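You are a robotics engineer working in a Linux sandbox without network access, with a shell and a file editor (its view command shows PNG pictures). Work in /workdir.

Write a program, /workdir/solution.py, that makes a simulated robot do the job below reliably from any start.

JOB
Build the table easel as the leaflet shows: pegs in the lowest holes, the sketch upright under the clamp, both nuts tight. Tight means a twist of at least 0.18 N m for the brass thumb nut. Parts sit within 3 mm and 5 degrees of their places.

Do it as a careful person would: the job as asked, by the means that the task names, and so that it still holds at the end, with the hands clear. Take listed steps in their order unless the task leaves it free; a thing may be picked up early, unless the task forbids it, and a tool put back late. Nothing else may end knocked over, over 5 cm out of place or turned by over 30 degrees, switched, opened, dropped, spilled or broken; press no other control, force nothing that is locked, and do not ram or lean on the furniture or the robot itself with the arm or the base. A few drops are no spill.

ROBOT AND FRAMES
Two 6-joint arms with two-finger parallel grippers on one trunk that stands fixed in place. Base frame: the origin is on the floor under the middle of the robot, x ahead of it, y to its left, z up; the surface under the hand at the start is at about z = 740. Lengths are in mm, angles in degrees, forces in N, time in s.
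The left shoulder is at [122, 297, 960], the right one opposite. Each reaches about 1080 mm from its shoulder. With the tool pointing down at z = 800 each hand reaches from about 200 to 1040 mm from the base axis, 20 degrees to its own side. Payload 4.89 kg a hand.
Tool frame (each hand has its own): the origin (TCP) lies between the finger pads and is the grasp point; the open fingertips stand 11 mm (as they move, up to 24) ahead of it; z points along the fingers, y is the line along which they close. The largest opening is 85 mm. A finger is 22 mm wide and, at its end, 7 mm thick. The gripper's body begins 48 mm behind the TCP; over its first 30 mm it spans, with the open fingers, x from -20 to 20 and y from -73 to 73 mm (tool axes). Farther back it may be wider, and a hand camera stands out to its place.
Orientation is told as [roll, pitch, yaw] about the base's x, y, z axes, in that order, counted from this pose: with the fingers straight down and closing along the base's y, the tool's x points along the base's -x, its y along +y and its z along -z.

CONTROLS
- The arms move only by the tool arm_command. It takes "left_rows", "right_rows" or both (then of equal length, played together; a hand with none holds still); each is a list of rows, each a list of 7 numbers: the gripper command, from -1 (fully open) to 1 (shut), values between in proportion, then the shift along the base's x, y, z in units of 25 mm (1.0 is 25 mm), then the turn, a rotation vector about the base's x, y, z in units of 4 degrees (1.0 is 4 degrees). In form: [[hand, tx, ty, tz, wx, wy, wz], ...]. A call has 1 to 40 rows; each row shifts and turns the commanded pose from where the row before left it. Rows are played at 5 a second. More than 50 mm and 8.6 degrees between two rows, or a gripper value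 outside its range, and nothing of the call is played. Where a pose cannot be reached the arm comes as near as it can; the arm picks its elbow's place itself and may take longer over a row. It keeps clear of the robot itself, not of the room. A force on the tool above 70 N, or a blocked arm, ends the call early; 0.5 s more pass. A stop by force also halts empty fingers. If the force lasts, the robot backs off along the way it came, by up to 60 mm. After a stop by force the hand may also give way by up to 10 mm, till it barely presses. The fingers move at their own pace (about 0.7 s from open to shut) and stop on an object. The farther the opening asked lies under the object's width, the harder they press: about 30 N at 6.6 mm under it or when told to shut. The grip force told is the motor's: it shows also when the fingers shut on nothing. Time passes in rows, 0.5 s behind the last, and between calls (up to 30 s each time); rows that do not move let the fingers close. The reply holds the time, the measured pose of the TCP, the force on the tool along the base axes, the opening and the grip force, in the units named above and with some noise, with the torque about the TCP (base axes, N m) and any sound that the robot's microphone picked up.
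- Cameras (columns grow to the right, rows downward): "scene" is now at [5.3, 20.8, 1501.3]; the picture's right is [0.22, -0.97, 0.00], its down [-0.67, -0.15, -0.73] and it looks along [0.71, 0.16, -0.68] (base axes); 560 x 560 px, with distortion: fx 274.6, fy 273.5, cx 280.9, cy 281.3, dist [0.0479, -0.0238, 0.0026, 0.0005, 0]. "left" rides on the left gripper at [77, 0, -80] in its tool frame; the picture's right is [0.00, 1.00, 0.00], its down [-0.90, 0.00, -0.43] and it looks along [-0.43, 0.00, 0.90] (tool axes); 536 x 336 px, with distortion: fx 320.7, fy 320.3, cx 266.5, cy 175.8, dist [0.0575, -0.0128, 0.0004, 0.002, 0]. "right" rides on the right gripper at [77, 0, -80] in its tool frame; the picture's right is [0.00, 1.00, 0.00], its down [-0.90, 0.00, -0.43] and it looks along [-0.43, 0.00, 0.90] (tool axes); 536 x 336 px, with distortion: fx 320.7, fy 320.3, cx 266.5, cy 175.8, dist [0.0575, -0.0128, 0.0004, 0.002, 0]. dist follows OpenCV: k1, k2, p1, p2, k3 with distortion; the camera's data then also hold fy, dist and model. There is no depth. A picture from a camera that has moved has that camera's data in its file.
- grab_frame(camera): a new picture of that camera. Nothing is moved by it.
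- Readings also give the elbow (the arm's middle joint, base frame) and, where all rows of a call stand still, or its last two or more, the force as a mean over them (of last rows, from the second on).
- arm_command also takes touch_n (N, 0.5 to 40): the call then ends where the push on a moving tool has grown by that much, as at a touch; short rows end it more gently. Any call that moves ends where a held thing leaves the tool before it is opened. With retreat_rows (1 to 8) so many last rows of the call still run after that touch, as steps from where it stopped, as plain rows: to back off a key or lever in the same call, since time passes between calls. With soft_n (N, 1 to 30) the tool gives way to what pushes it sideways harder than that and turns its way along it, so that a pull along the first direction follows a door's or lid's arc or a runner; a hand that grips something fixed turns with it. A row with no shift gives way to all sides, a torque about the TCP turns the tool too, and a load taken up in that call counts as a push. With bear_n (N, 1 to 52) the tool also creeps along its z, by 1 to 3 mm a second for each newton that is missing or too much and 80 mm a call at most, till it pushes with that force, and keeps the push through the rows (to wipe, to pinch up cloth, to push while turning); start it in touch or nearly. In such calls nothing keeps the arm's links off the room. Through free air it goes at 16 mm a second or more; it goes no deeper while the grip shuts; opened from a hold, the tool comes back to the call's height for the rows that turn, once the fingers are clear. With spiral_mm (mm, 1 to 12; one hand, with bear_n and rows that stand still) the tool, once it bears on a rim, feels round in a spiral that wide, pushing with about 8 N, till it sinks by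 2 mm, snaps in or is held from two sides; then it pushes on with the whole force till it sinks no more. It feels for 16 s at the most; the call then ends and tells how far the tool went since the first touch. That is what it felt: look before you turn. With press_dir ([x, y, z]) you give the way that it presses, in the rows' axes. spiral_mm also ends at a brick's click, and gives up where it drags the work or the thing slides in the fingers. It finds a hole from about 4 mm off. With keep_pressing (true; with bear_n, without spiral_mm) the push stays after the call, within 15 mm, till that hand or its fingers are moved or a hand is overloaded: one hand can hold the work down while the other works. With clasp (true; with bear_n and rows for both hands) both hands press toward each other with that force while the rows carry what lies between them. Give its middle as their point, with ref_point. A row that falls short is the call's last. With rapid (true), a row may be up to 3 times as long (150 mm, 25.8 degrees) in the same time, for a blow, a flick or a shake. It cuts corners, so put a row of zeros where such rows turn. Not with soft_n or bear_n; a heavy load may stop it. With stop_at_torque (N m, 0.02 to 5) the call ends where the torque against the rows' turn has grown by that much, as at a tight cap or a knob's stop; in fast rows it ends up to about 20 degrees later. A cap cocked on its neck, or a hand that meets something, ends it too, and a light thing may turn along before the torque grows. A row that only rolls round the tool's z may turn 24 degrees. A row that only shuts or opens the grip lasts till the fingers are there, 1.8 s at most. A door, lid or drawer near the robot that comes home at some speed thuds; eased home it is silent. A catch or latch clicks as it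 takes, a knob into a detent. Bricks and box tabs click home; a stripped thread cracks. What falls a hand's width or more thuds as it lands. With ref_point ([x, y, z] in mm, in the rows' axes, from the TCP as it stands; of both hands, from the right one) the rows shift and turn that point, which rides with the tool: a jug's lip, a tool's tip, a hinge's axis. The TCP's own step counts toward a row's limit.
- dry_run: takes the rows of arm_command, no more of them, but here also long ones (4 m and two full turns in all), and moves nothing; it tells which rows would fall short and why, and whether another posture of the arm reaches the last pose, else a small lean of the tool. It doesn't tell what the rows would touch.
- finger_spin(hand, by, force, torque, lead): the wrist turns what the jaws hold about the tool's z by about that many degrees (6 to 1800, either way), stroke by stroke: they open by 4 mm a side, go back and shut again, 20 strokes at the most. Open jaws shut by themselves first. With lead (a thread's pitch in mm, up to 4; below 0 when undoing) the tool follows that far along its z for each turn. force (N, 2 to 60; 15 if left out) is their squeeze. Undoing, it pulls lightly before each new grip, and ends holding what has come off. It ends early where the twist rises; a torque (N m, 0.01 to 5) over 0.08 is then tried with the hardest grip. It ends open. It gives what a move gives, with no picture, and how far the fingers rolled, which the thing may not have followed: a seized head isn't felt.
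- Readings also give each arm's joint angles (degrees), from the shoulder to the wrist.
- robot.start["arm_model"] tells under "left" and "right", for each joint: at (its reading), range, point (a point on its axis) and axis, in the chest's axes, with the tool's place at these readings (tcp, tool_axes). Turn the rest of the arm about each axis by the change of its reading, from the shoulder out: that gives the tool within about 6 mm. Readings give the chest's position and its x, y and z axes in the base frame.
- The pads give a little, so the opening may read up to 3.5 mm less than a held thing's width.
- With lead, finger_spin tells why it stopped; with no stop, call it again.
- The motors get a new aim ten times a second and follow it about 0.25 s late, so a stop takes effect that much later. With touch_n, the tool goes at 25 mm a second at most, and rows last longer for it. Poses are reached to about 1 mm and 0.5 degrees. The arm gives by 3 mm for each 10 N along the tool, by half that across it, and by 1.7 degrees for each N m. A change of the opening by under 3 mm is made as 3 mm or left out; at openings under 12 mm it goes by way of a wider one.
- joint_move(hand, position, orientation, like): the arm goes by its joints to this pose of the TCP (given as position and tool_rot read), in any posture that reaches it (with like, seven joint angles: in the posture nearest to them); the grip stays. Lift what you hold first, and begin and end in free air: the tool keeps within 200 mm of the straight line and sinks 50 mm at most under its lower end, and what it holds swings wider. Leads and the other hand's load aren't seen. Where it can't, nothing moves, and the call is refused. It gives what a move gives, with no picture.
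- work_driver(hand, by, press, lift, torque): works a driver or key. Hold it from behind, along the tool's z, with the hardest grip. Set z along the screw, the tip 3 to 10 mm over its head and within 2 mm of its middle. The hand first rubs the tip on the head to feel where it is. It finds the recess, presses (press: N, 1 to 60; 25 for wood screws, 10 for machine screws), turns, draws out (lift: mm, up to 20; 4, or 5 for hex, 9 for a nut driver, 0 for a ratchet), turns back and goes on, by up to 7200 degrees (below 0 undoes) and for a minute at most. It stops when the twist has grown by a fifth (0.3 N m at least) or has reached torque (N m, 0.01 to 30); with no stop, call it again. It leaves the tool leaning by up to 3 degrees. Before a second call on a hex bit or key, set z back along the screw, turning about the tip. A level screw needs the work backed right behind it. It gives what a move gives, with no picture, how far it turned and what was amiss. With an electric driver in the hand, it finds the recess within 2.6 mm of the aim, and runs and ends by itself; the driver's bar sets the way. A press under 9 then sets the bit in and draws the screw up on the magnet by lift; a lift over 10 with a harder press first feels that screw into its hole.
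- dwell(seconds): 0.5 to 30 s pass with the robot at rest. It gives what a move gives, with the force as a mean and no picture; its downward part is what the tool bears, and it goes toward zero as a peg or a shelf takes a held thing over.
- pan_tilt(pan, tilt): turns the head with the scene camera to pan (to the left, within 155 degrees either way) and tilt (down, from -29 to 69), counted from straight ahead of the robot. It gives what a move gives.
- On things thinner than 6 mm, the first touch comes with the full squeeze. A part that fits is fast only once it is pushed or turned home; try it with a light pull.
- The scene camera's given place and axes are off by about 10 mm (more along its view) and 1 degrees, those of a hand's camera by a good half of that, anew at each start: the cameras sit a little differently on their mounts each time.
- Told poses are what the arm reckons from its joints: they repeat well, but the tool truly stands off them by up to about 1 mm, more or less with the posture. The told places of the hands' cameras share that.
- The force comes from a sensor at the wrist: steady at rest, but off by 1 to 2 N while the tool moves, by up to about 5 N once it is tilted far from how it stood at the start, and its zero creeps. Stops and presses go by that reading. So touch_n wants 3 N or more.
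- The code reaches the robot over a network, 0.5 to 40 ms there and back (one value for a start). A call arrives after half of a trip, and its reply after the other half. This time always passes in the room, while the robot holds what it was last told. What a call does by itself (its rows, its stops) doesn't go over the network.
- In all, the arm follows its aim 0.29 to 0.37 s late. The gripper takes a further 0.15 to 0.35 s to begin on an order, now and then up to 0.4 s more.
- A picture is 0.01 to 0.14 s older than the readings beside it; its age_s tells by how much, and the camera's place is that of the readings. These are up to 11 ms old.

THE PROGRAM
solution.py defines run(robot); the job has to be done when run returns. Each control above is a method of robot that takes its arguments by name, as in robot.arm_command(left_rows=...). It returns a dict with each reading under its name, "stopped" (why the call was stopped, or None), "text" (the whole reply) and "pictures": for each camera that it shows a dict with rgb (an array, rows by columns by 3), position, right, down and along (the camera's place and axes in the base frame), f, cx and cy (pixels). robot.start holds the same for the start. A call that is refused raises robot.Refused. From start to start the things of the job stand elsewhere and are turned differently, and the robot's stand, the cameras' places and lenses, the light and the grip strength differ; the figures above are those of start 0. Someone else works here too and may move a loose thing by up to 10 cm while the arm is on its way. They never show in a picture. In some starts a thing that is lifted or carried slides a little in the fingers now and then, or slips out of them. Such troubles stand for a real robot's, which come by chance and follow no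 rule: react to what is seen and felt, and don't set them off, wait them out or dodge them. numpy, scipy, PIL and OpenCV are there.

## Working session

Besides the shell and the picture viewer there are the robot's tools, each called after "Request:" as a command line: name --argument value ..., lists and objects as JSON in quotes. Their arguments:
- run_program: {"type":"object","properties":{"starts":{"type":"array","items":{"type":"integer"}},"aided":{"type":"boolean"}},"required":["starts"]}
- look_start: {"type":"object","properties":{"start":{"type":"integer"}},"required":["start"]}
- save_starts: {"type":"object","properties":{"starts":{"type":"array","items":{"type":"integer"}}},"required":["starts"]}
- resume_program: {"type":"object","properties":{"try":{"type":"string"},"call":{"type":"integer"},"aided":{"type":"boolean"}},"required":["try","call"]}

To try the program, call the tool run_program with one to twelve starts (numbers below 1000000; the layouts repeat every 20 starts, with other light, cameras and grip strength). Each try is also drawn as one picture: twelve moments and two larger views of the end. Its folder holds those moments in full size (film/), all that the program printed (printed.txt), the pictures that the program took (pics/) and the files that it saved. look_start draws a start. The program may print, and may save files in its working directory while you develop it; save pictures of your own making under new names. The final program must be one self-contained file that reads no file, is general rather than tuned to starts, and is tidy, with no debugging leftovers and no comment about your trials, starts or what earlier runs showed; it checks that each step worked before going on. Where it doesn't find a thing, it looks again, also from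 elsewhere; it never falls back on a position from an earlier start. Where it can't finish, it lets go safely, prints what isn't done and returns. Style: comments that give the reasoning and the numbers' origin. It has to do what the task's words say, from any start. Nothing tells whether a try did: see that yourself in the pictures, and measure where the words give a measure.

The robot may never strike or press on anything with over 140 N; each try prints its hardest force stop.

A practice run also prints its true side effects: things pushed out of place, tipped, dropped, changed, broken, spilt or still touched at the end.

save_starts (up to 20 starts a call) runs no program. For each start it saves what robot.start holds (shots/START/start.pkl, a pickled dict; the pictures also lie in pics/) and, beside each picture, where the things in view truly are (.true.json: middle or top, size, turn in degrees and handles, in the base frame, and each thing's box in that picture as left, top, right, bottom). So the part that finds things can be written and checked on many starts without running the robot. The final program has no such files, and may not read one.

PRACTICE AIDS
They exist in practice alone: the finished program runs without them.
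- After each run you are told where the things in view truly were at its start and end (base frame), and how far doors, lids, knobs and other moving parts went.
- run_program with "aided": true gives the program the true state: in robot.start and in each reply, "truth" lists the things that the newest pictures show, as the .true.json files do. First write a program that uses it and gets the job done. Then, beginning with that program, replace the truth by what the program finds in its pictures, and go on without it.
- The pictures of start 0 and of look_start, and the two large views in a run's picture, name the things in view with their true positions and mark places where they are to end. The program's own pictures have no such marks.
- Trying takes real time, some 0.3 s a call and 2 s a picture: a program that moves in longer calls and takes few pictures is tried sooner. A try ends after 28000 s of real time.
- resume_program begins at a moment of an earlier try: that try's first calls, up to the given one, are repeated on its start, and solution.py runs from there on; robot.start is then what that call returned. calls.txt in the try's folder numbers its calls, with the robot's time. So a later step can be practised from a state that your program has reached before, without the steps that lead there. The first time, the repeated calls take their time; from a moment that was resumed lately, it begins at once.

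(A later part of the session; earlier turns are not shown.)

```bash
cd /workdir; cp dev/final_088.py solution.py; for d in runs/094*; do echo == $d; cat $d/printed.txt; grep "first sight" $d/log.txt | cut -c1-300; sed -n '/FORCED/,$p' $d/log.txt | grep "FORCED\|take\|down\|shut\|TROUBLE\|WASHERS\|result\|in hand" | cut -c1-170; done
```

```text
== runs/094_start249
While fitting the peg: no peg is in sight.
While fitting the ledge: the ledge has slipped out of the fingers.
While fitting the ledge: the ledge has slipped out of the fingers.
While fitting the washer: forced drop.
While fitting the washer: forced drop.
  36.7 first sight 0.92 [(array([-6.75,  5.2 ,  0.01, -0.  ,  0.06, -0.24]), np.float64(740.2332071948622), np.float64(0.9875046369511313)), (array([17.93,  1.79,  3.83, -0.08, -0.3 ,  0.36]), np.float64(737.6919558516762), np.float64(0.9178496982995062))]
 961.5 FORCED DROP [ 600.   -270.    740.35]
 961.5 TROUBLE forced drop 
1035.8 take washer left merit -6.4 cost 2.0 opening 43
1050.9   down [ 1.27  0.11  0.28 -0.06  0.   -0.11] [0.1 0.2 1.2] None 
1052.8   shut [ 1.14  0.21  0.34 -0.06  0.   -0.11] 20.80 34.90 [0.06 0.19 1.24]
1065.2   in hand [-0.33 -0.04  0.01 -0.   -0.   -0.  ] 0.92
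1067.3   in hand [-0.35 -0.    0.01 -0.   -0.   -0.  ] 0.90
1069.9   in hand [-0.36 -0.02  0.01 -0.   -0.   -0.  ] 0.92
1072.0   in hand [-0.31 -0.03  0.01 -0.   -0.   -0.  ] 0.94
1092.7   result washer [-0.23  0.43 -0.16 -0.    0.02  0.  ] 0.90 1 [0.9, 0.9, 0.68]
1092.7 WASHERS [([599.0, -270.0, 741.0], 0), ([650.0, 210.0, 1005.0], 11)]
1092.7 take washer right merit -12.5 cost 9.0 opening 30
1107.2   down [-1.59 -0.51  0.38 -0.11  0.2   0.  ] [3.39 1.25 9.42] None 
1109.0   shut [-1.55 -0.62 -0.13 -0.18  0.3   0.11] 19.20 20.40 [3.49 1.08 9.85]
1116.0 FORCED DROP [642.76 -87.04 760.35]
1116.0 TROUBLE forced drop 
1169.5 take washer right merit -12.5 cost 9.0 opening 30
1180.8   down [-1.8   0.06  0.25  0.19  0.3  -0.12] [-0.61  0.28  5.99] None 
1182.5   shut [-1.54  0.39 -0.1   0.1   0.2  -0.06] 19.20 19.70 [ 0.11 -0.82  6.29]
1187.4   in hand [-0.2   0.04  0.01  0.    0.   -0.  ] 0.80
1189.5   in hand [-0.16  0.03  0.02  0.    0.   -0.  ] 0.91
1192.2   in hand [-0.19  0.07  0.01  0.    0.   -0.  ] 0.89
1194.4   in hand [-0.25  0.01  0.01  0.    0.   -0.  ] 0.84
1216.9   result washer [ 0.01 -0.63 -0.14  0.01  0.   -0.  ] 0.82 1 [0.82, 0.83, 0.22]
1216.9 WASHERS [([692.0, 97.0, 1005.0], 11), ([650.0, 210.0, 1005.0], 11)]
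== runs/094_start252
While fitting the washer: forced drop.
While fitting the washer: forced drop.
  38.2 first sight 0.92 [(array([-6.56,  6.33,  3.47, -0.47,  0.27, -0.08]), np.float64(739.6433148545154), np.float64(0.9610482471364109)), (array([ 0.71,  1.61,  3.56,  0.01, -0.04, -0.16]), np.float64(741.3052086214942), np.float64(0.9219984985111643))]
 519.2 FORCED DROP [ 600.  -450.   740.1]
 519.2 TROUBLE forced drop 
 591.9 take washer right merit -3.8 cost 0.0 opening 43
 601.2   down [ 0.33 -0.27  0.21 -0.2  -0.2   0.17] [0.4 0.  0.8] None 
 603.0   shut [ 0.43 -0.27  0.11 -0.2  -0.    0.17] 20.80 26.50 [0.53 0.02 0.84]
 611.3   in hand [ 0.17  0.03 -0.03  0.    0.    0.  ] 0.91
 613.4   in hand [ 0.13  0.04 -0.03  0.    0.    0.  ] 0.85
 616.1   in hand [ 0.09 -0.02 -0.   -0.    0.   -0.  ] 0.83
 618.4   in hand [ 0.16  0.03 -0.03  0.    0.    0.  ] 0.91
 639.6   result washer [ 0.11  0.92 -1.02 -0.06  0.17  0.  ] 0.80 1 [0.8, 0.23, 0.27]
 639.6 WASHERS [([600.0, -450.0, 741.0], 0), ([716.0, -23.0, 1005.0], 11)]
 639.6 take washer right merit -12.0 cost 9.0 opening 30
 651.6   down [-1.3  -0.72  0.88  0.25  0.1  -0.16] [ 1.17 -1.5   6.64] None 
 654.1   shut [-1.29 -0.33  0.32  0.24  0.1  -0.21] 19.60 15.30 [ 1.12 -2.58  6.9 ]
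 661.1 FORCED DROP [ 564.19 -255.01  760.1 ]
 661.1 TROUBLE forced drop 
 716.0 take washer right merit -13.7 cost 9.0 opening 30
 727.8   down [-1.39  0.24  1.15 -0.24  0.2   0.09] [ 0.38  2.6  10.13] None 
 730.5   shut [-0.84  0.03  0.89  0.01  0.2  -0.07] 20.00 15.40 [ 0.36  2.62 10.94]
 742.7   in hand [ 0.91  0.01 -0.   -0.    0.   -0.  ] 0.88
 747.7   in hand [ 0.9  -0.05 -0.01 -0.    0.    0.  ] 0.83
 750.3   in hand [ 0.94 -0.01 -0.01 -0.    0.    0.  ] 0.85
 752.5   in hand [ 0.89  0.02 -0.01  0.   -0.   -0.  ] 0.83
 772.3   result washer [-0.21  0.9  -1.19 -0.06  0.13  0.  ] 0.80 1 [0.8, 0.79, 0.27]
 772.3 WASHERS [([656.0, -127.0, 1005.0], 11), ([716.0, -23.0, 1005.0], 11)]
== runs/094_start254
While fitting the washer: forced drop.
While fitting the washer: forced drop.
  35.6 first sight 0.96 [(array([ 0.74, -1.11, 13.73,  0.18, -0.65,  0.06]), np.float64(740.3493367923388), np.float64(0.9772222222222223)), (array([ -3.58,   0.52, -13.63,  -0.27,   0.53,   0.16]), np.float64(740.8984944422302), np.float64(0.9572077310060345))]
 526.7 FORCED DROP [ 600.   -420.    740.15]
 526.7 TROUBLE forced drop 
 597.4 take washer right merit -4.4 cost 0.0 opening 43
 606.6   down [-0.43 -0.95 -0.11 -0.3   0.2   0.18] [-0.5 -0.2  0.6] None 
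 608.2   shut [-0.43 -0.95 -0.31 -0.3  -0.2   0.18] 20.80 28.40 [-0.45 -0.3   0.53]
 614.5   in hand [-0.38  0.05 -0.04  0.    0.   -0.  ] 0.88
 616.6   in hand [-0.42 -0.   -0.03  0.    0.    0.  ] 0.84
 619.2   in hand [-0.41 -0.01 -0.02  0.    0.    0.  ] 0.78
 621.7   in hand [-0.39  0.03 -0.04  0.    0.   -0.  ] 0.92
 641.8   result washer [-0.21  0.55 -0.5   0.01  0.1   0.  ] 0.88 1 [0.88, 0.89, 0.23]
 641.8 WASHERS [([676.0, 11.0, 1005.0], 11)]
 641.8 take washer right merit -11.6 cost 9.0 opening 30
 654.2   down [-1.16  0.06  0.92 -0.15  0.1  -0.09] [-0.99 -0.12  6.69] None 
 656.0   shut [-1.12 -0.64  0.41  0.02  0.1  -0.2 ] 20.10 17.90 [-1.63 -1.53  7.3 ]
 662.6 FORCED DROP [ 507.86 -250.48  760.15]
 662.6 TROUBLE forced drop 
 716.0 take washer right merit -11.9 cost 9.0 opening 30
 730.2   down [-1.49 -0.79  1.42  0.04  0.5   0.1 ] [-1.64 -3.28  5.4 ] None 
 732.0   shut [-1.18 -0.27  0.78  0.03  0.3   0.04] 19.50 18.50 [-1.12 -3.46  5.66]
 737.6   in hand [-0.17 -0.04  0.01 -0.    0.    0.  ] 0.88
 739.6   in hand [-0.29  0.01 -0.01 -0.    0.   -0.  ] 0.80
 742.2   in hand [-0.33 -0.    0.   -0.    0.    0.  ] 0.90
 744.0   in hand [-0.18 -0.02  0.   -0.    0.    0.  ] 0.84
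 764.2   result washer [-0.54  0.39 -0.77  0.09 -0.06  0.  ] 0.91 1 [0.91, 0.89, 0.2]
 764.2 WASHERS [([676.0, -109.0, 1005.0], 11), ([676.0, 11.0, 1005.0], 11)]
== runs/094_start258
While setting the base: the base has slipped out of the fingers.
While fitting the rail: the rail has slipped out of the fingers.
While fitting the washer: forced drop.
While fitting the washer: the washer has slipped out of the fingers.
While fitting the washer: forced drop.
  35.7 first sight 0.91 [(array([-0.19,  2.17, -8.7 , -0.35,  0.16, -0.28]), np.float64(740.7694051751378), np.float64(0.9317677640267041)), (array([ 7.46,  3.82,  3.26, -0.03, -0.45, -0.17]), np.float64(740.0890475523854), np.float64(0.9132581610971606))]
 699.5 FORCED DROP [ 570.   -240.    739.51]
 699.5 TROUBLE forced drop 
 769.4 take washer left merit -7.1 cost 2.0 opening 43
 785.1   down [ 0.22 -0.53 -0.31 -0.06  0.1  -0.1 ] [ 0.5 -0.7  0.3] None 
 786.9   shut [ 0.35 -0.56 -0.26 -0.06  0.1  -0.1 ] 20.80 19.80 [ 0.6 -0.2  0.6]
 793.1   in hand [-0.32  0.08 -0.02  0.    0.    0.  ] 0.87
 795.1   in hand [-0.29  0.03 -0.03  0.    0.    0.  ] 0.88
 797.7   in hand [-0.27  0.11 -0.01  0.    0.    0.  ] 0.87
 799.6   in hand [-0.27  0.05 -0.03  0.    0.    0.  ] 0.83
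 818.2   result washer [ 0.71 -1.39  1.65  0.08 -0.04  0.  ] 0.89 1 [0.48, 0.89, 0.61]
 818.2 WASHERS [([571.0, -240.0, 741.0], 0), ([654.0, 151.0, 1005.0], 11)]
 818.2 take washer right merit -11.1 cost 9.0 opening 30
 832.7   down [-1.57  0.16  0.83  0.1   0.3   0.06] [ 0.   -0.45  3.71] None 
 834.7   shut [-1.32  0.16  0.67  0.08  0.2   0.01] 20.80 18.00 [-1.35 -0.71  4.62]
 836.0 TROUBLE the washer has slipped out of the fingers 
 892.0 take washer right merit -12.2 cost 9.0 opening 30
 902.6   down [-1.16 -0.29  0.95  0.14  0.3   0.16] [-1.07 -0.03  3.82] None 
 905.2   shut [-1.2   0.38  0.33  0.06  0.4   0.21] 20.10 18.90 [-0.44 -0.52  4.39]
 912.0 FORCED DROP [ 675.02 -158.52  759.51]
 912.0 TROUBLE forced drop 
 964.5 take washer right merit -12.8 cost 9.0 opening 30
 980.5   down [-1.43 -0.56  0.87  0.17  0.1  -0.17] [-0.39 -4.38  4.18] None 
 982.6   shut [-1.23 -0.7   0.25  0.02  0.2  -0.01] 20.10 17.10 [-0.78 -4.19  4.87]
 993.0   in hand [ 0.77  0.05 -0.02  0.   -0.   -0.  ] 0.73
 995.2   in hand [ 0.81  0.05 -0.01  0.   -0.   -0.  ] 0.69
 997.8   in hand [-0.02  0.04  0.01  0.    0.   -0.  ] 0.85
 999.9   in hand [-0.07  0.02  0.01  0.    0.   -0.  ] 0.85
1020.5   result washer [-1.25  0.26  0.62 -0.17 -0.22 -0.  ] 0.73 1 [0.73, 0.24, 0.17]
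1020.5 WASHERS [([675.0, 32.0, 1005.0], 11), ([654.0, 151.0, 1005.0], 11)]
```

```bash
cd /workdir/dev; grep "measure\|pads\|first sight\|peg" ../runs/094_start249/log.txt | head -30 | cut -c1-200; cat ../runs/088_start249/pics/$(ls ../runs/088_start249/pics | grep json | sed -n 6p); ls ../runs/088_start249/pics | grep png | head -42 | tr '\n' ' '; cat vw.py; sed -n '/^class View/,/def project/p' p4_fit.py; sed -n '/^def adjust/,$p' p4_fit.py
```

```text
  36.7   pads 0.93
  36.7   pads 0.93
  36.7   pads 0.64
  36.7   pads 0.35
  36.7   pads 0.36
  36.7 first sight 0.92 [(array([-6.75,  5.2 ,  0.01, -0.  ,  0.06, -0.24]), np.float64(740.2332071948622), np.float64(0.9875046369511313)), (array([17.93,  1.79,  3.83, -0.08, -0.3 ,  0.36]), np.floa
  36.7   seat peg 0.37 0.034013603
  36.7   seat peg 0.32 0.034013603
  36.7   found peg 0.61 [534.06  13.33 738.96] 0
  36.7   found peg 0.46 [779.65 -16.01 738.96] 0
 144.8   hunt peg 0.46 [779.65 -16.01 762.81] 5
 170.9   hunt peg 0.46 [530.39  15.16 782.81] 5
 190.3   hunt peg 0.41 [899.11  30.58 745.51] 4
 210.6   hunt peg 0.41 [531.11 183.1  745.51] 5
 234.8   hunt peg 0 [ 655.18 -121.62  752.96] 5
 304.8   pads 0.91
 304.8 measure left 5 0.96 [-6.75  5.23 -0.08  0.01  0.06 -0.24] [605.29 130.13 739.99] -69.64
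 323.4   pads 0.90
 323.4 measure right 5 0.97 [10.41  4.3   1.43 -0.39 -0.35  0.72] [605.32 129.35 740.71] -69.59
 397.2 take peg left merit -0.4 cost 0.0 opening 35
 399.4 sight peg [ 0.61 -0.02 -0.38  0.   -0.    0.  ] 0.92
 436.8   result peg [-0.8  -0.08 -0.53  0.09 -0.08  0.  ] 0.74 1 [0.74, 0.46, 0.42]
 442.9 TROUBLE no peg is in sight 
 481.8   seat peg 0.29 0.0
 481.8   seat peg 0.21 0.017006801
 504.8   hunt peg 0.67 [790.57 -21.7  764.2 ] 4
 504.8 take peg right merit -5.0 cost 0.0 opening 35
 511.9 sight peg [ 0.23  0.22 -0.17 -0.   -0.   -0.  ] 0.86
 552.2   result peg [-0.32 -0.12 -0.42  0.08 -0.05  0.  ] 0.81 1 [0.81, 0.71, 0.45]
 614.5   seat peg 0.24 0.043925036
{"position": [778.6, 439.6, 1189.8], "right": [0.9661, 0.2582, 0.0043], "down": [0.2407, -0.9064, 0.3472], "along": [0.0936, -0.3343, -0.9378], "f": 320.7, "cx": 266.5, "cy": 175.8, "fy": 320.3, "dist": [0.0575, -0.0128, 0.0004, 0.002, 0], "model": "radial", "age_s": 0.101}000_left.png 000_right.png 000_scene.png 005_left.png 007_left.png 010_left.png 012_left.png 014_left.png 017_left.png 020_right.png 023_right.png 025_right.png 028_right.png 030_right.png 032_right.png 036_left.png 038_left.png 041_left.png 043_left.png 045_left.png 048_left.png 052_right.png 054_right.png 056_right.png 059_right.png 061_right.png 063_right.png 067_left.png 069_left.png 072_left.png 074_left.png 077_left.png 081_right.png 083_right.png 085_right.png 088_right.png 090_right.png 094_left.png 100_left.png 106_left.png 109_left.png 111_left.png # offline access to the views kept by a dev run
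import pickle,glob,offline
g=offline.load('x_dev.py'); globals().update({k:v for k,v in g.items() if not k.startswith('__')})
g['log']=lambda *a:print(*[('%.2f'%x if isinstance(x,float) else x) for x in a]); g['extra']=lambda a:''
def load(run,n):
    d=pickle.load(open(glob.glob(f'/workdir/runs/{run}*/v{n:03d}.pkl')[0] if isinstance(n,int) else n,'rb'))
    W=Job(offline.FakeRobot(0)); a=W.arms[d['side']=='right']; DEV['W']=W
    a.mount,a.teal,a.pose,a.aim,a.width,a.opening=d['mount'],d['teal'],d['tool'],d['tool'],d['width'],d['width']
    W.table,W.top=d['table'],d['top']
    for k,p,pl,h in d['things']:
        t=Thing(k,p); t.place,t.held=pl,h; W.things.append(t)
        if k=='base': W.base=t
        if h is not None: a.load=t
    W.solids()
    return W,a,View(d,a)
def zoom(v,things,at,half=45,s=7,screens=()):
    c=v.project(at)[0].round().astype(int); x0,y0=np.clip(c-half,0,v.size-2*half)
    im=cv2.resize(np.ascontiguousarray(v.rgb[y0:y0+2*half,x0:x0+2*half,::-1]),None,fx=s,fy=s,interpolation=cv2.INTER_CUBIC)
    for th in things:
        t=Trace(v,th.shape,inv(v.pose)@th.pose,[*screens,*[b for o in things if o is not th for b in o.solids()]]).search(2.5); m=t.match(np.zeros(len(t.uv)),1)[0]
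        for p,mm in zip(t.uv,m): cv2.circle(im,tuple((((p-[x0,y0]+.5)*s-.5)*16).round().astype(int)),26,(0,255,0) if abs(mm)<.7 else (255,0,0) if abs(mm)<2 else (0,0,255),-1,cv2.LINE_AA,4)
    return im
class View:
    """A hand camera's picture, with its lens and its pose."""

    def __init__(self, picture, arm):
        self.rgb = np.asarray(picture["rgb"])
        self.size = np.array(self.rgb.shape[1::-1])
        self.f = np.array([picture["f"], picture.get("fy", picture["f"])])
        self.c = np.array([picture["cx"], picture["cy"]])
        self.dist = np.asarray(picture.get("dist", np.zeros(5)), float)
        self.arm, self.tool, self.width = arm, arm.pose, arm.width
        self.load = []      # the boxes of what the hand held, once that is measured
        self.hang()
        # Brightness and two colour differences. Colour weighs double: it tells things
        # apart, while brightness also steps at shadows.
        r, g, b = np.moveaxis(cv2.GaussianBlur(self.rgb.astype(np.float32), (0, 0), 0.6), 2, 0)
        self.tones = np.dstack([(r + g + b) / 3, r - g, 0.5 * (r + g) - b])

    def hang(self):
        """Set the pose by the arm's camera mount, and mark the pixels that show the fingers.
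        The camera's told place strays from the told TCP by about 2 mm, whichever way the
        hand is turned. The fingers go by the TCP, so the camera is hung on that."""
        self.pose = self.tool @ self.arm.mount
        self.blind = self.covered([(self.tool @ T, half) for T, half in finger_boxes(self.width)], 3)

    def covered(self, solids, border):
        """The pixels that the boxes cover, with a border."""
        mask = np.zeros(self.rgb.shape[:2], np.uint8)
        for solid in solids:
            points = apply(inv(self.pose), corners(*solid))
            if points[:, 2].min() > 10:
                cv2.fillConvexPoly(mask, cv2.convexHull(self.pixels(points).astype(np.int32)), 1)
        return cv2.dilate(mask, np.ones((2 * border + 1,) * 2, np.uint8)) > 0

    def tints(self):
        """Logarithms of red over green, blue over green and green. A camera's colour cast
        and gain only add a constant to each."""
        r, g, b = np.moveaxis(np.log(cv2.GaussianBlur(self.rgb.astype(np.float32), (0, 0), 0.8) + 4), 2, 0)
        return np.dstack([r - g, b - g, g])

    def pixels(self, in_camera):
        x, y = (in_camera[:, :2] / np.maximum(in_camera[:, 2:], 1.0)).T
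        k1, k2, p1, p2, k3 = self.dist
        r2 = np.minimum(x * x + y * y, 2.5)
        radial = 1 + r2 * (k1 + r2 * (k2 + r2 * k3))
        return np.c_[x * radial + 2 * p1 * x * y + p2 * (r2 + 2 * x * x),
                     y * radial + p1 * (r2 + 2 * y * y) + 2 * p2 * x * y] * self.f + self.c

    def project(self, points):
def adjust(sightings, poses, sigma, reaches=(8, 4, 2.5)):
    """Fit parameters so that shapes meet the edges in pictures.

    sightings: (view, shape, screens) each; poses(x): each shape's pose in its
    camera's frame; sigma: how far each parameter may be off beforehand.
    Returns the parameters and the last traces with their misses.
    """
    sigma = np.asarray(sigma, float)
    x = np.zeros(len(sigma))
    for reach in reaches:
        traces = [Trace(view, shape, T, screens).search(reach)
                  for (view, shape, screens), T in zip(sightings, poses(x))]

        def across(at):
            return [t.across(T) for t, T in zip(traces, poses(at))]

        start, x0 = np.concatenate(across(x)), x.copy()
        slope = np.array([(np.concatenate(across(x + 0.01 * e)) - start) / 0.01 for e in np.eye(len(x))]).T
        cuts = np.cumsum([len(t.uv) for t in traces])[:-1]
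        for scale in np.geomspace(0.8 * reach, 0.25 * reach, 6):
            now = np.split(start + slope @ (x - x0), cuts)
            miss, weight = map(np.concatenate, zip(*[t.match(a, scale) for t, a in zip(traces, now)]))
            # Neighbouring points share their errors, so each counts as good to 1 px only.
            normal = slope.T @ (slope * weight[:, None]) + np.diag(sigma ** -2)
            x = x + np.linalg.solve(normal, slope.T @ (weight * miss) - x / sigma ** 2)
    for t, a in zip(traces, across(x)):
        t.miss = t.match(a, 1.0)[0]
    return x, traces
```

```bash
cd /workdir/dev; cat > t_249.py <<'E'
from vw import *
import json,sys
DEV['shots']=False
fs=sorted(glob.glob('/workdir/runs/088_start249/pics/*.png'))[3:]
dv=[pickle.load(open(f'/workdir/runs/094_start249/v{i:03d}.pkl','rb')) for i in range(1,13)]
W=Job(offline.FakeRobot(0)); DEV['W']=W; views=[]
for f,d in zip(fs[:12],dv):
    a=W.arms[d['side']=='right']; a.pose,a.width=d['tool'],d['width']; j=json.load(open(f[:-3]+'json'))
    print(f[-14:],np.array(j['position'])-(d['tool']@CAMERA)[:3,3])
    j['rgb']=cv2.imread(f)[:,:,::-1].copy(); views.append(View(j,a))
_c=calibrate
def cal(arm,vs,b,*r):
    o=_c(arm,vs,b,*r); print('cal',arm.side,b[:3,3],round(heading(b[:3,0])),'->',o[0][:3,3],round(heading(o[0][:3,0])),round(o[1],2),untwist(inv(CAMERA)@arm.mount)); return o
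g['calibrate']=cal
try: W.first_sight(views)
except Trouble as e: print(e)
from mont import mont
mont(fs[6:12]+fs[18:24],'/tmp/m0.png',3,.8)
E
python3 t_249.py; cd ..; grep -h "measure " runs/0[789]*/log.txt | awk '{print $3,$4,$5,$6,$7,$8,$9,$10}' | sed 's/\[ */[/' | sort -t'[' -k2 -g | sed -n '1,4p;$p' 
```

```text
s/005_left.png [-0.06 -0.93 -0.51]
s/007_left.png [-0.82 -1.13 -0.08]
s/010_left.png [-1.2  -1.   -1.01]
s/012_left.png [-0.59 -0.16 -0.44]
s/014_left.png [-0.6  -0.57 -0.4 ]
s/017_left.png [-0.55  0.15 -0.45]
/020_right.png [3.14 0.26 1.69]
/023_right.png [1.3  1.01 0.68]
/025_right.png [2.48 0.56 0.59]
/028_right.png [ 2.78 -0.25  1.12]
/030_right.png [ 2.54 -0.19  1.09]
/032_right.png [2.46 0.1  1.25]
  pads 0.93
cal left [628. 128. 740.] 0 -> [631.48 122.31 740.54] 1 0.44 [-6.88  5.33 -0.04  0.08  0.13 -0.21]
  pads 0.93
cal left [628. 128. 740.] 180 -> [631.46 122.26 740.32] -179 0.99 [-6.89  5.37 -0.05  0.1   0.14 -0.22]
  pads 0.25
cal right [628. 128. 740.] 0 -> [623.42 128.01 740.5 ] 1 0.36 [1.07 5.96 2.67 0.54 1.24 0.22]
  pads 0.32
cal right [628. 128. 740.] 180 -> [623.76 126.66 741.12] -179 0.91 [15.98 -1.08 -0.19 -0.23 -0.17  0.17]
  pads 0.92
cal right [631.46 122.26 740.32] -179 -> [632.62 120.94 741.49] -179 0.94 [10.38  4.22  1.4  -0.45 -0.35  0.7 ]
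first sight 0.94 [(array([-6.89,  5.37, -0.05,  0.1 ,  0.14, -0.22]), np.float64(740.3163686620793), np.float64(0.9869921875000001)), (array([10.38,  4.22,  1.4 , -0.45, -0.35,  0.7 ]), np.float64(741.4922842332525), np.float64(0.9408467554334581))]
right 5 0.98 [-7.26 0.05 3.36 -0.47 0.19
left 5 0.96 [-6.75 5.23 -0.08 0.01 0.06
left 5 0.96 [-6.55 6.28 3.38 -0.5 0.26
right 5 0.98 [-4.15 -0.26 -1.25 0.2 -0.14
right 5 0.97 [10.41 4.3 1.43 -0.39 -0.35
```

View /tmp/m0.png

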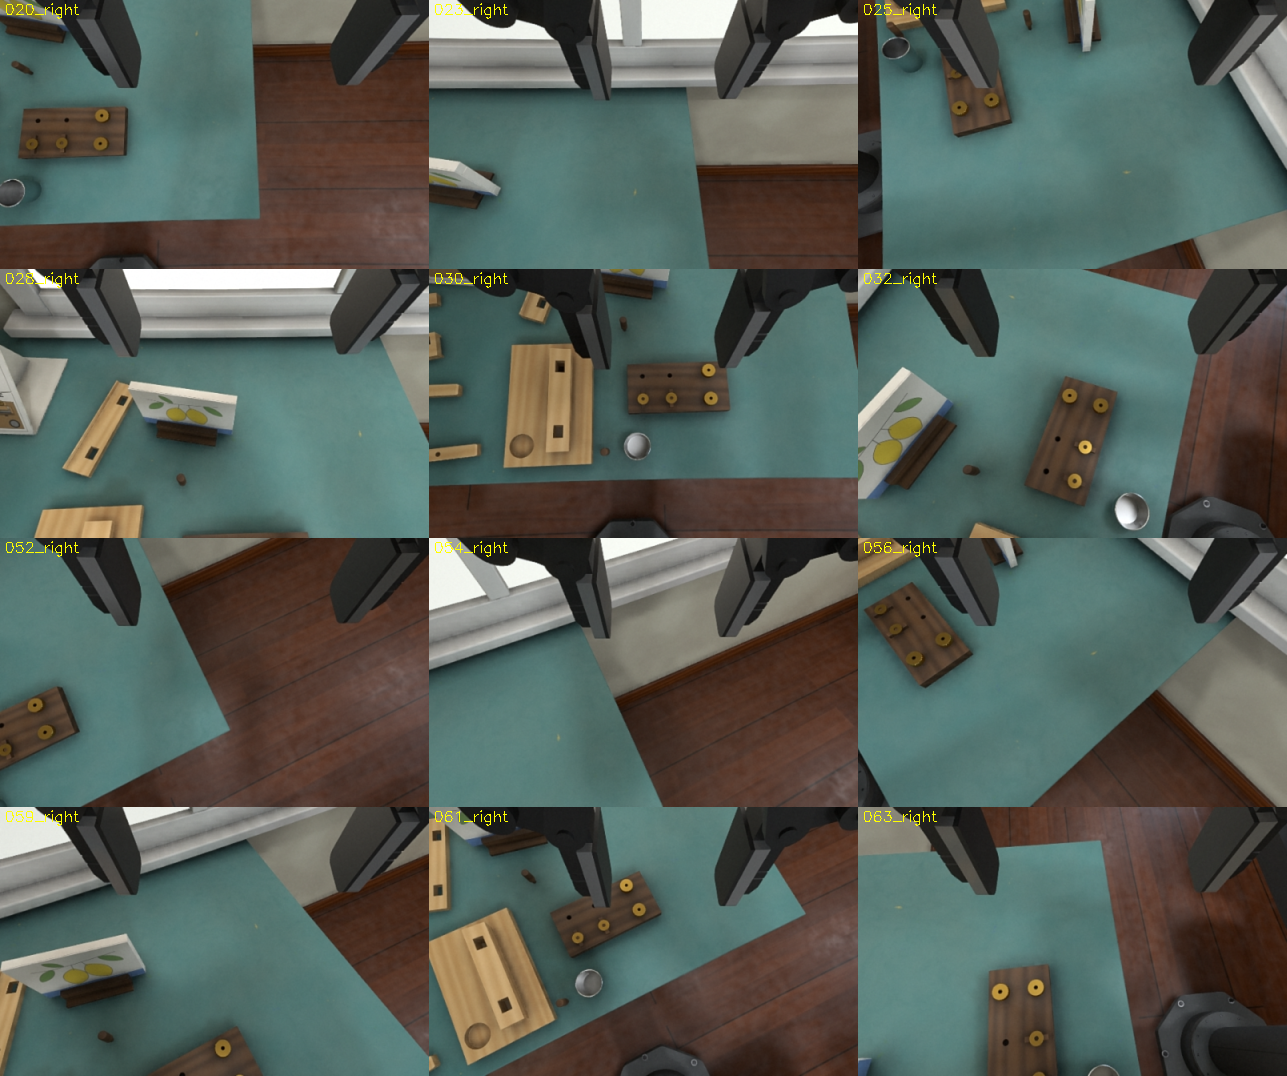

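```bash
cd /workdir/dev; nproc; cat > t_first.py <<'E'
from vw import *
import sys,time,re,multiprocessing as mp
DEV['shots']=False
def one(d):
    try: dv=[pickle.load(open(f'{d}/v{i:03d}.pkl','rb')) for i in range(1,13)]; L=open(d+'/log.txt').read()
    except Exception: return None
    if 'first sight' not in L or any(x['teal'] is not None for x in dv): return None
    ms=[re.findall(r'measure %s \d+ \S+ \[(.*?)\]'%s,L) for s in ('left','right')]
    if not all(ms): return None
    ms=[np.array(m[-1].split(),float) for m in ms]
    W=Job(offline.FakeRobot(0)); DEV['W']=W; views=[]; pads=[]
    g['log']=lambda *a: pads.append(round(float(a[1]),2)) if a[0]=='  pads' else None
    for x in dv:
        a=W.arms[x['side']=='right']; a.pose,a.width=x['tool'],x['width']; views.append(View(x,a))
    t=time.process_time()
    try: W.first_sight(views)
    except Trouble as e: return f'{d[-12:]} FAIL {pads}'
    return '%s err %s pads %s t %.0f'%(d[-12:],[round(float(np.linalg.norm((untwist(inv(CAMERA)@a.mount)-m)[:3])),1) for a,m in zip(W.arms,ms)],pads,time.process_time()-t)
ds=[d for d in sorted(glob.glob('/workdir/runs/*')) if os.path.exists(d+'/v012.pkl') and os.path.exists(d+'/log.txt') and 'first sight' in open(d+'/log.txt').read()][-36:]
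with mp.Pool(os.cpu_count()) as p:
    for r in p.imap(one,ds):
        if r: print(r,flush=True)
E
export OMP_NUM_THREADS=1 OPENBLAS_NUM_THREADS=1; time timeout 200 python3 t_first.py > /tmp/first_old.txt
cat > e57.py <<'E'
from ed import sub
sub('p7_sight.py','''        if more:    # a pad has parallel edges 1 mm apart, so its fit starts from several sides
            starts = [moved(arm.mount, step) for step in itertools.product((-2, 2), (0,), (-3, 0, 3))]
            arm.mount = max(map(by_pads, starts), key=lambda found: found[0])[1]
''','''        if more:
            # A pad has parallel edges 1 mm apart, so its fit starts from several sides; and if it
            # fails, from farther off, as a single view of the base leaves the mount 10 mm in doubt.
            for steps in (((-2, 2), (0,), (-3, 0, 3)), ((-9, -3, 3, 9), (-5, 0, 5), (-7, 0, 7))):
                starts = [moved(arm.mount, step) for step in itertools.product(*steps)]
                edges, mount = max(map(by_pads, starts), key=lambda found: found[0])
                if edges > 0.7:
                    break
            arm.mount = mount
''')
E
python3 e57.py; time timeout 300 python3 t_first.py > /tmp/first_new.txt; paste /tmp/first_old.txt /tmp/first_new.txt
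```

```text
2
044_start147 err [0.3, 0.1] pads [0.76, 0.94, 0.94, 0.94, 0.94] t 4	044_start147 err [0.3, 0.1] pads [0.76, 0.94, 0.94, 0.94, 0.94] t 4
044_start148 err [0.1, 0.1] pads [0.9, 0.65, 0.93, 0.93, 0.93] t 4	044_start148 err [0.1, 0.1] pads [0.9, 0.9, 0.93, 0.93, 0.93] t 4
045_start149 err [0.1, 0.2] pads [0.95, 0.95, 0.7, 0.94, 0.94] t 3	045_start149 err [0.1, 0.2] pads [0.95, 0.95, 0.45, 0.94, 0.94] t 4
045_start150 err [0.1, 0.3] pads [0.91, 0.91, 0.96, 0.96, 0.91] t 4	045_start150 err [0.1, 0.3] pads [0.91, 0.91, 0.75, 0.96, 0.91] t 4
045_start151 err [0.1, 0.1] pads [0.91, 0.91, 0.95, 0.95, 0.95] t 4	045_start151 err [0.1, 0.1] pads [0.91, 0.91, 0.95, 0.95, 0.95] t 4
045_start152 err [0.2, 0.1] pads [0.95, 0.4, 0.97, 0.97, 0.97] t 4	045_start152 err [0.2, 0.1] pads [0.95, 0.52, 0.97, 0.97, 0.97] t 5
045_start153 err [0.0, 0.2] pads [0.95, 0.95, 0.93, 0.93, 0.95] t 4	045_start153 err [0.0, 0.2] pads [0.95, 0.95, 0.93, 0.93, 0.95] t 4
045_start154 err [0.1, 0.2] pads [0.97, 0.97, 0.98, 0.98, 0.98] t 3	045_start154 err [0.1, 0.2] pads [0.97, 0.97, 0.98, 0.98, 0.98] t 4
045_start155 err [0.0, 0.1] pads [0.99, 0.99, 0.74, 0.98, 0.98] t 4	045_start155 err [0.0, 0.1] pads [0.99, 0.99, 0.74, 0.98, 0.98] t 4
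045_start156 err [0.1, 0.2] pads [0.94, 0.94, 0.98, 0.98, 0.94] t 4	045_start156 err [0.1, 0.2] pads [0.94, 0.94, 0.98, 0.98, 0.94] t 4
045_start157 err [0.1, 0.1] pads [0.37, 0.95, 0.98, 0.98, 0.98] t 3	045_start157 err [0.1, 0.1] pads [0.95, 0.95, 0.98, 0.98, 0.98] t 4
045_start158 err [0.1, 0.1] pads [0.99, 0.99, 0.97, 0.75, 0.97] t 4	045_start158 err [0.1, 0.1] pads [0.99, 0.99, 0.97, 0.75, 0.97] t 4
047_start161 err [0.2, 0.2] pads [0.9, 0.9, 0.94, 0.94, 0.9] t 4	047_start161 err [0.2, 0.2] pads [0.9, 0.9, 0.94, 0.94, 0.9] t 4
047_start162 err [0.1, 0.2] pads [0.95, 0.95, 0.92, 0.93, 0.92] t 4	047_start162 err [0.1, 0.2] pads [0.95, 0.95, 0.92, 0.93, 0.92] t 4
047_start163 err [0.2, 0.2] pads [0.97, 0.97, 0.99, 0.99, 0.99] t 4	047_start163 err [0.2, 0.2] pads [0.97, 0.97, 0.99, 0.99, 0.99] t 4
047_start164 err [0.0, 0.2] pads [0.97, 0.96, 0.96, 0.96, 0.96] t 4	047_start164 err [0.0, 0.2] pads [0.97, 0.96, 0.96, 0.96, 0.96] t 4
047_start165 err [0.2, 0.3] pads [0.95, 0.95, 0.96, 0.96, 0.96] t 4	047_start165 err [0.2, 0.3] pads [0.95, 0.95, 0.96, 0.96, 0.96] t 4
047_start166 err [0.1, 0.1] pads [0.96, 0.96, 0.96, 0.96, 0.96] t 4	047_start166 err [0.1, 0.1] pads [0.96, 0.96, 0.96, 0.96, 0.96] t 4
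047_start167 err [0.2, 0.2] pads [0.9, 0.9, 0.94, 0.94, 0.94] t 4	047_start167 err [0.2, 0.2] pads [0.9, 0.9, 0.94, 0.94, 0.94] t 4
047_start168 err [0.1, 0.2] pads [0.93, 0.93, 0.96, 0.96, 0.96] t 4	047_start168 err [0.1, 0.2] pads [0.93, 0.93, 0.96, 0.96, 0.96] t 4
073_start169 err [0.5, 0.2] pads [0.97, 0.97, 0.59, 0.98, 0.98] t 4	073_start169 err [0.5, 0.2] pads [0.97, 0.97, 0.48, 0.98, 0.98] t 4
073_start170 err [0.2, 0.2] pads [0.93, 0.93, 0.96, 0.96, 0.93] t 4	073_start170 err [0.2, 0.2] pads [0.93, 0.93, 0.96, 0.96, 0.93] t 4
073_start171 err [0.1, 0.1] pads [0.93, 0.93, 0.94, 0.94, 0.93] t 4	073_start171 err [0.1, 0.1] pads [0.93, 0.93, 0.94, 0.94, 0.93] t 4
073_start172 err [0.1, 0.2] pads [0.94, 0.23, 0.97, 0.97, 0.97] t 4	073_start172 err [0.1, 0.2] pads [0.94, 0.93, 0.97, 0.97, 0.97] t 5
073_start173 err [0.2, 0.4] pads [0.96, 0.96, 0.96, 0.96, 0.96] t 4	073_start173 err [0.2, 0.4] pads [0.96, 0.96, 0.96, 0.96, 0.96] t 4
073_start174 err [0.2, 0.2] pads [0.94, 0.94, 0.98, 0.98, 0.98] t 4	073_start174 err [0.2, 0.2] pads [0.94, 0.94, 0.98, 0.98, 0.98] t 4
073_start175 err [0.1, 0.2] pads [0.98, 0.98, 0.97, 0.97, 0.97] t 4	073_start175 err [0.1, 0.2] pads [0.98, 0.98, 0.97, 0.97, 0.97] t 4
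073_start176 err [0.1, 0.1] pads [0.94, 0.94, 0.95, 0.95, 0.95] t 4	073_start176 err [0.1, 0.1] pads [0.94, 0.94, 0.95, 0.95, 0.95] t 4
073_start177 err [0.1, 0.2] pads [0.93, 0.93, 0.99, 0.99, 0.99] t 4	073_start177 err [0.1, 0.2] pads [0.93, 0.93, 0.99, 0.99, 0.99] t 4
073_start178 err [0.1, 0.2] pads [0.97, 0.97, 0.98, 0.98, 0.98] t 4	073_start178 err [0.1, 0.2] pads [0.97, 0.97, 0.98, 0.98, 0.98] t 4
073_start179 err [0.1, 0.1] pads [0.96, 0.96, 0.96, 0.96, 0.96] t 4	073_start179 err [0.1, 0.1] pads [0.96, 0.96, 0.96, 0.96, 0.96] t 4
073_start180 err [0.3, 0.1] pads [0.98, 0.37, 0.96, 0.96, 0.96] t 4	073_start180 err [0.3, 0.1] pads [0.98, 0.5, 0.96, 0.96, 0.96] t 5
094_start249 err [0.1, 8.3] pads [0.93, 0.93, 0.64, 0.35, 0.36] t 4	094_start249 err [0.1, 0.3] pads [0.93, 0.93, 0.67, 0.47, 0.92] t 6
094_start252 err [0.1, 0.1] pads [0.94, 0.39, 0.97, 0.97, 0.97] t 4	094_start252 err [0.1, 0.1] pads [0.94, 0.56, 0.97, 0.97, 0.97] t 5
094_start254 err [0.1, 0.1] pads [0.76, 0.94, 0.34, 0.98, 0.98] t 4	094_start254 err [0.1, 0.1] pads [0.76, 0.94, 0.98, 0.98, 0.98] t 4
094_start258 err [0.1, 0.1] pads [0.94, 0.93, 0.92, 0.92, 0.92] t 4	094_start258 err [0.1, 0.1] pads [0.94, 0.93, 0.92, 0.92, 0.92] t 4
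real	1m12.235s
user	2m15.361s
sys	0m1.823s

real	1m18.509s
user	2m28.964s
sys	0m1.618s
```

```bash
cd /workdir/dev; python3 build.py final; cp ../solution.py final_095.py; python3 -m py_compile ../solution.py && echo ok; diff final_088.py final_095.py; grep -n "DEV\|log(\|open(\|pickle\|truth" ../solution.py | head; awk 'length>120' ../solution.py | wc -l
```

```text
2421 lines
ok
1202,1204c1202,1210
<         if more:    # a pad has parallel edges 1 mm apart, so its fit starts from several sides
<             starts = [moved(arm.mount, step) for step in itertools.product((-2, 2), (0,), (-3, 0, 3))]
<             arm.mount = max(map(by_pads, starts), key=lambda found: found[0])[1]
---
>         if more:
>             # A pad has parallel edges 1 mm apart, so its fit starts from several sides; and if it
>             # fails, from farther off, as a single view of the base leaves the mount 10 mm in doubt.
>             for steps in (((-2, 2), (0,), (-3, 0, 3)), ((-9, -3, 3, 9), (-5, 0, 5), (-7, 0, 7))):
>                 starts = [moved(arm.mount, step) for step in itertools.product(*steps)]
>                 edges, mount = max(map(by_pads, starts), key=lambda found: found[0])
>                 if edges > 0.7:
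>                     break
>             arm.mount = mount
1218a1225
> IDLE_SQUEEZE = 2.0  # half-open fingers with nothing between them read less than this, in N
1229c1236
<     A grip that skims goes on down until the fingers touch what the thing lies on.
---
>     A grip that skims goes on down until the fingers bear on what the thing lies on.
1300c1307,1308
<         # near their lower corners. On a flat top only the very corners get down to it.
---
>         # near their lower corners. On a flat top only the very corners get down to it; they
>         # go 1.5 mm past its middle, so that it is not squeezed out at the front.
1302c1310
<                    (shift(-5.8, 0, 1.3), 21, 58, 0, 9, True)],
---
>                    (shift(-7.3, 0, 1.3), 21, 58, 0, 9, True)],
1453a1462,1463
>             # The arm's give makes 5 N of this, which keeps the pads from riding over a 2 mm rim.
>             arm.line(moved(arm.aim, (0, 0, -1.8)), 1, rest=2)
1458,1459c1468,1470
<         arm.jaws(grip.width - 3 if grip.skims else 0)
<         if not -3.5 < arm.width - grip.width < (0.8 if grip.builds else 2.5) or arm.squeeze < 8:
---
>         arm.jaws(grip.width - 4 if grip.skims else 0)
>         if not -3.5 < arm.width - grip.width < (0.8 if grip.builds else 2.5) \
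>                 or arm.squeeze < (IDLE_SQUEEZE if grip.skims else 8):
1475c1486
<         if arm.width < arm.hold.grip.width - 3.5 or arm.squeeze < 3:
---
>         if arm.width < arm.hold.grip.width - 3.5 or arm.squeeze < IDLE_SQUEEZE:
403:        r, g, b = np.moveaxis(np.log(cv2.GaussianBlur(self.rgb.astype(np.float32), (0, 0), 0.8) + 4), 2, 0)
0
```

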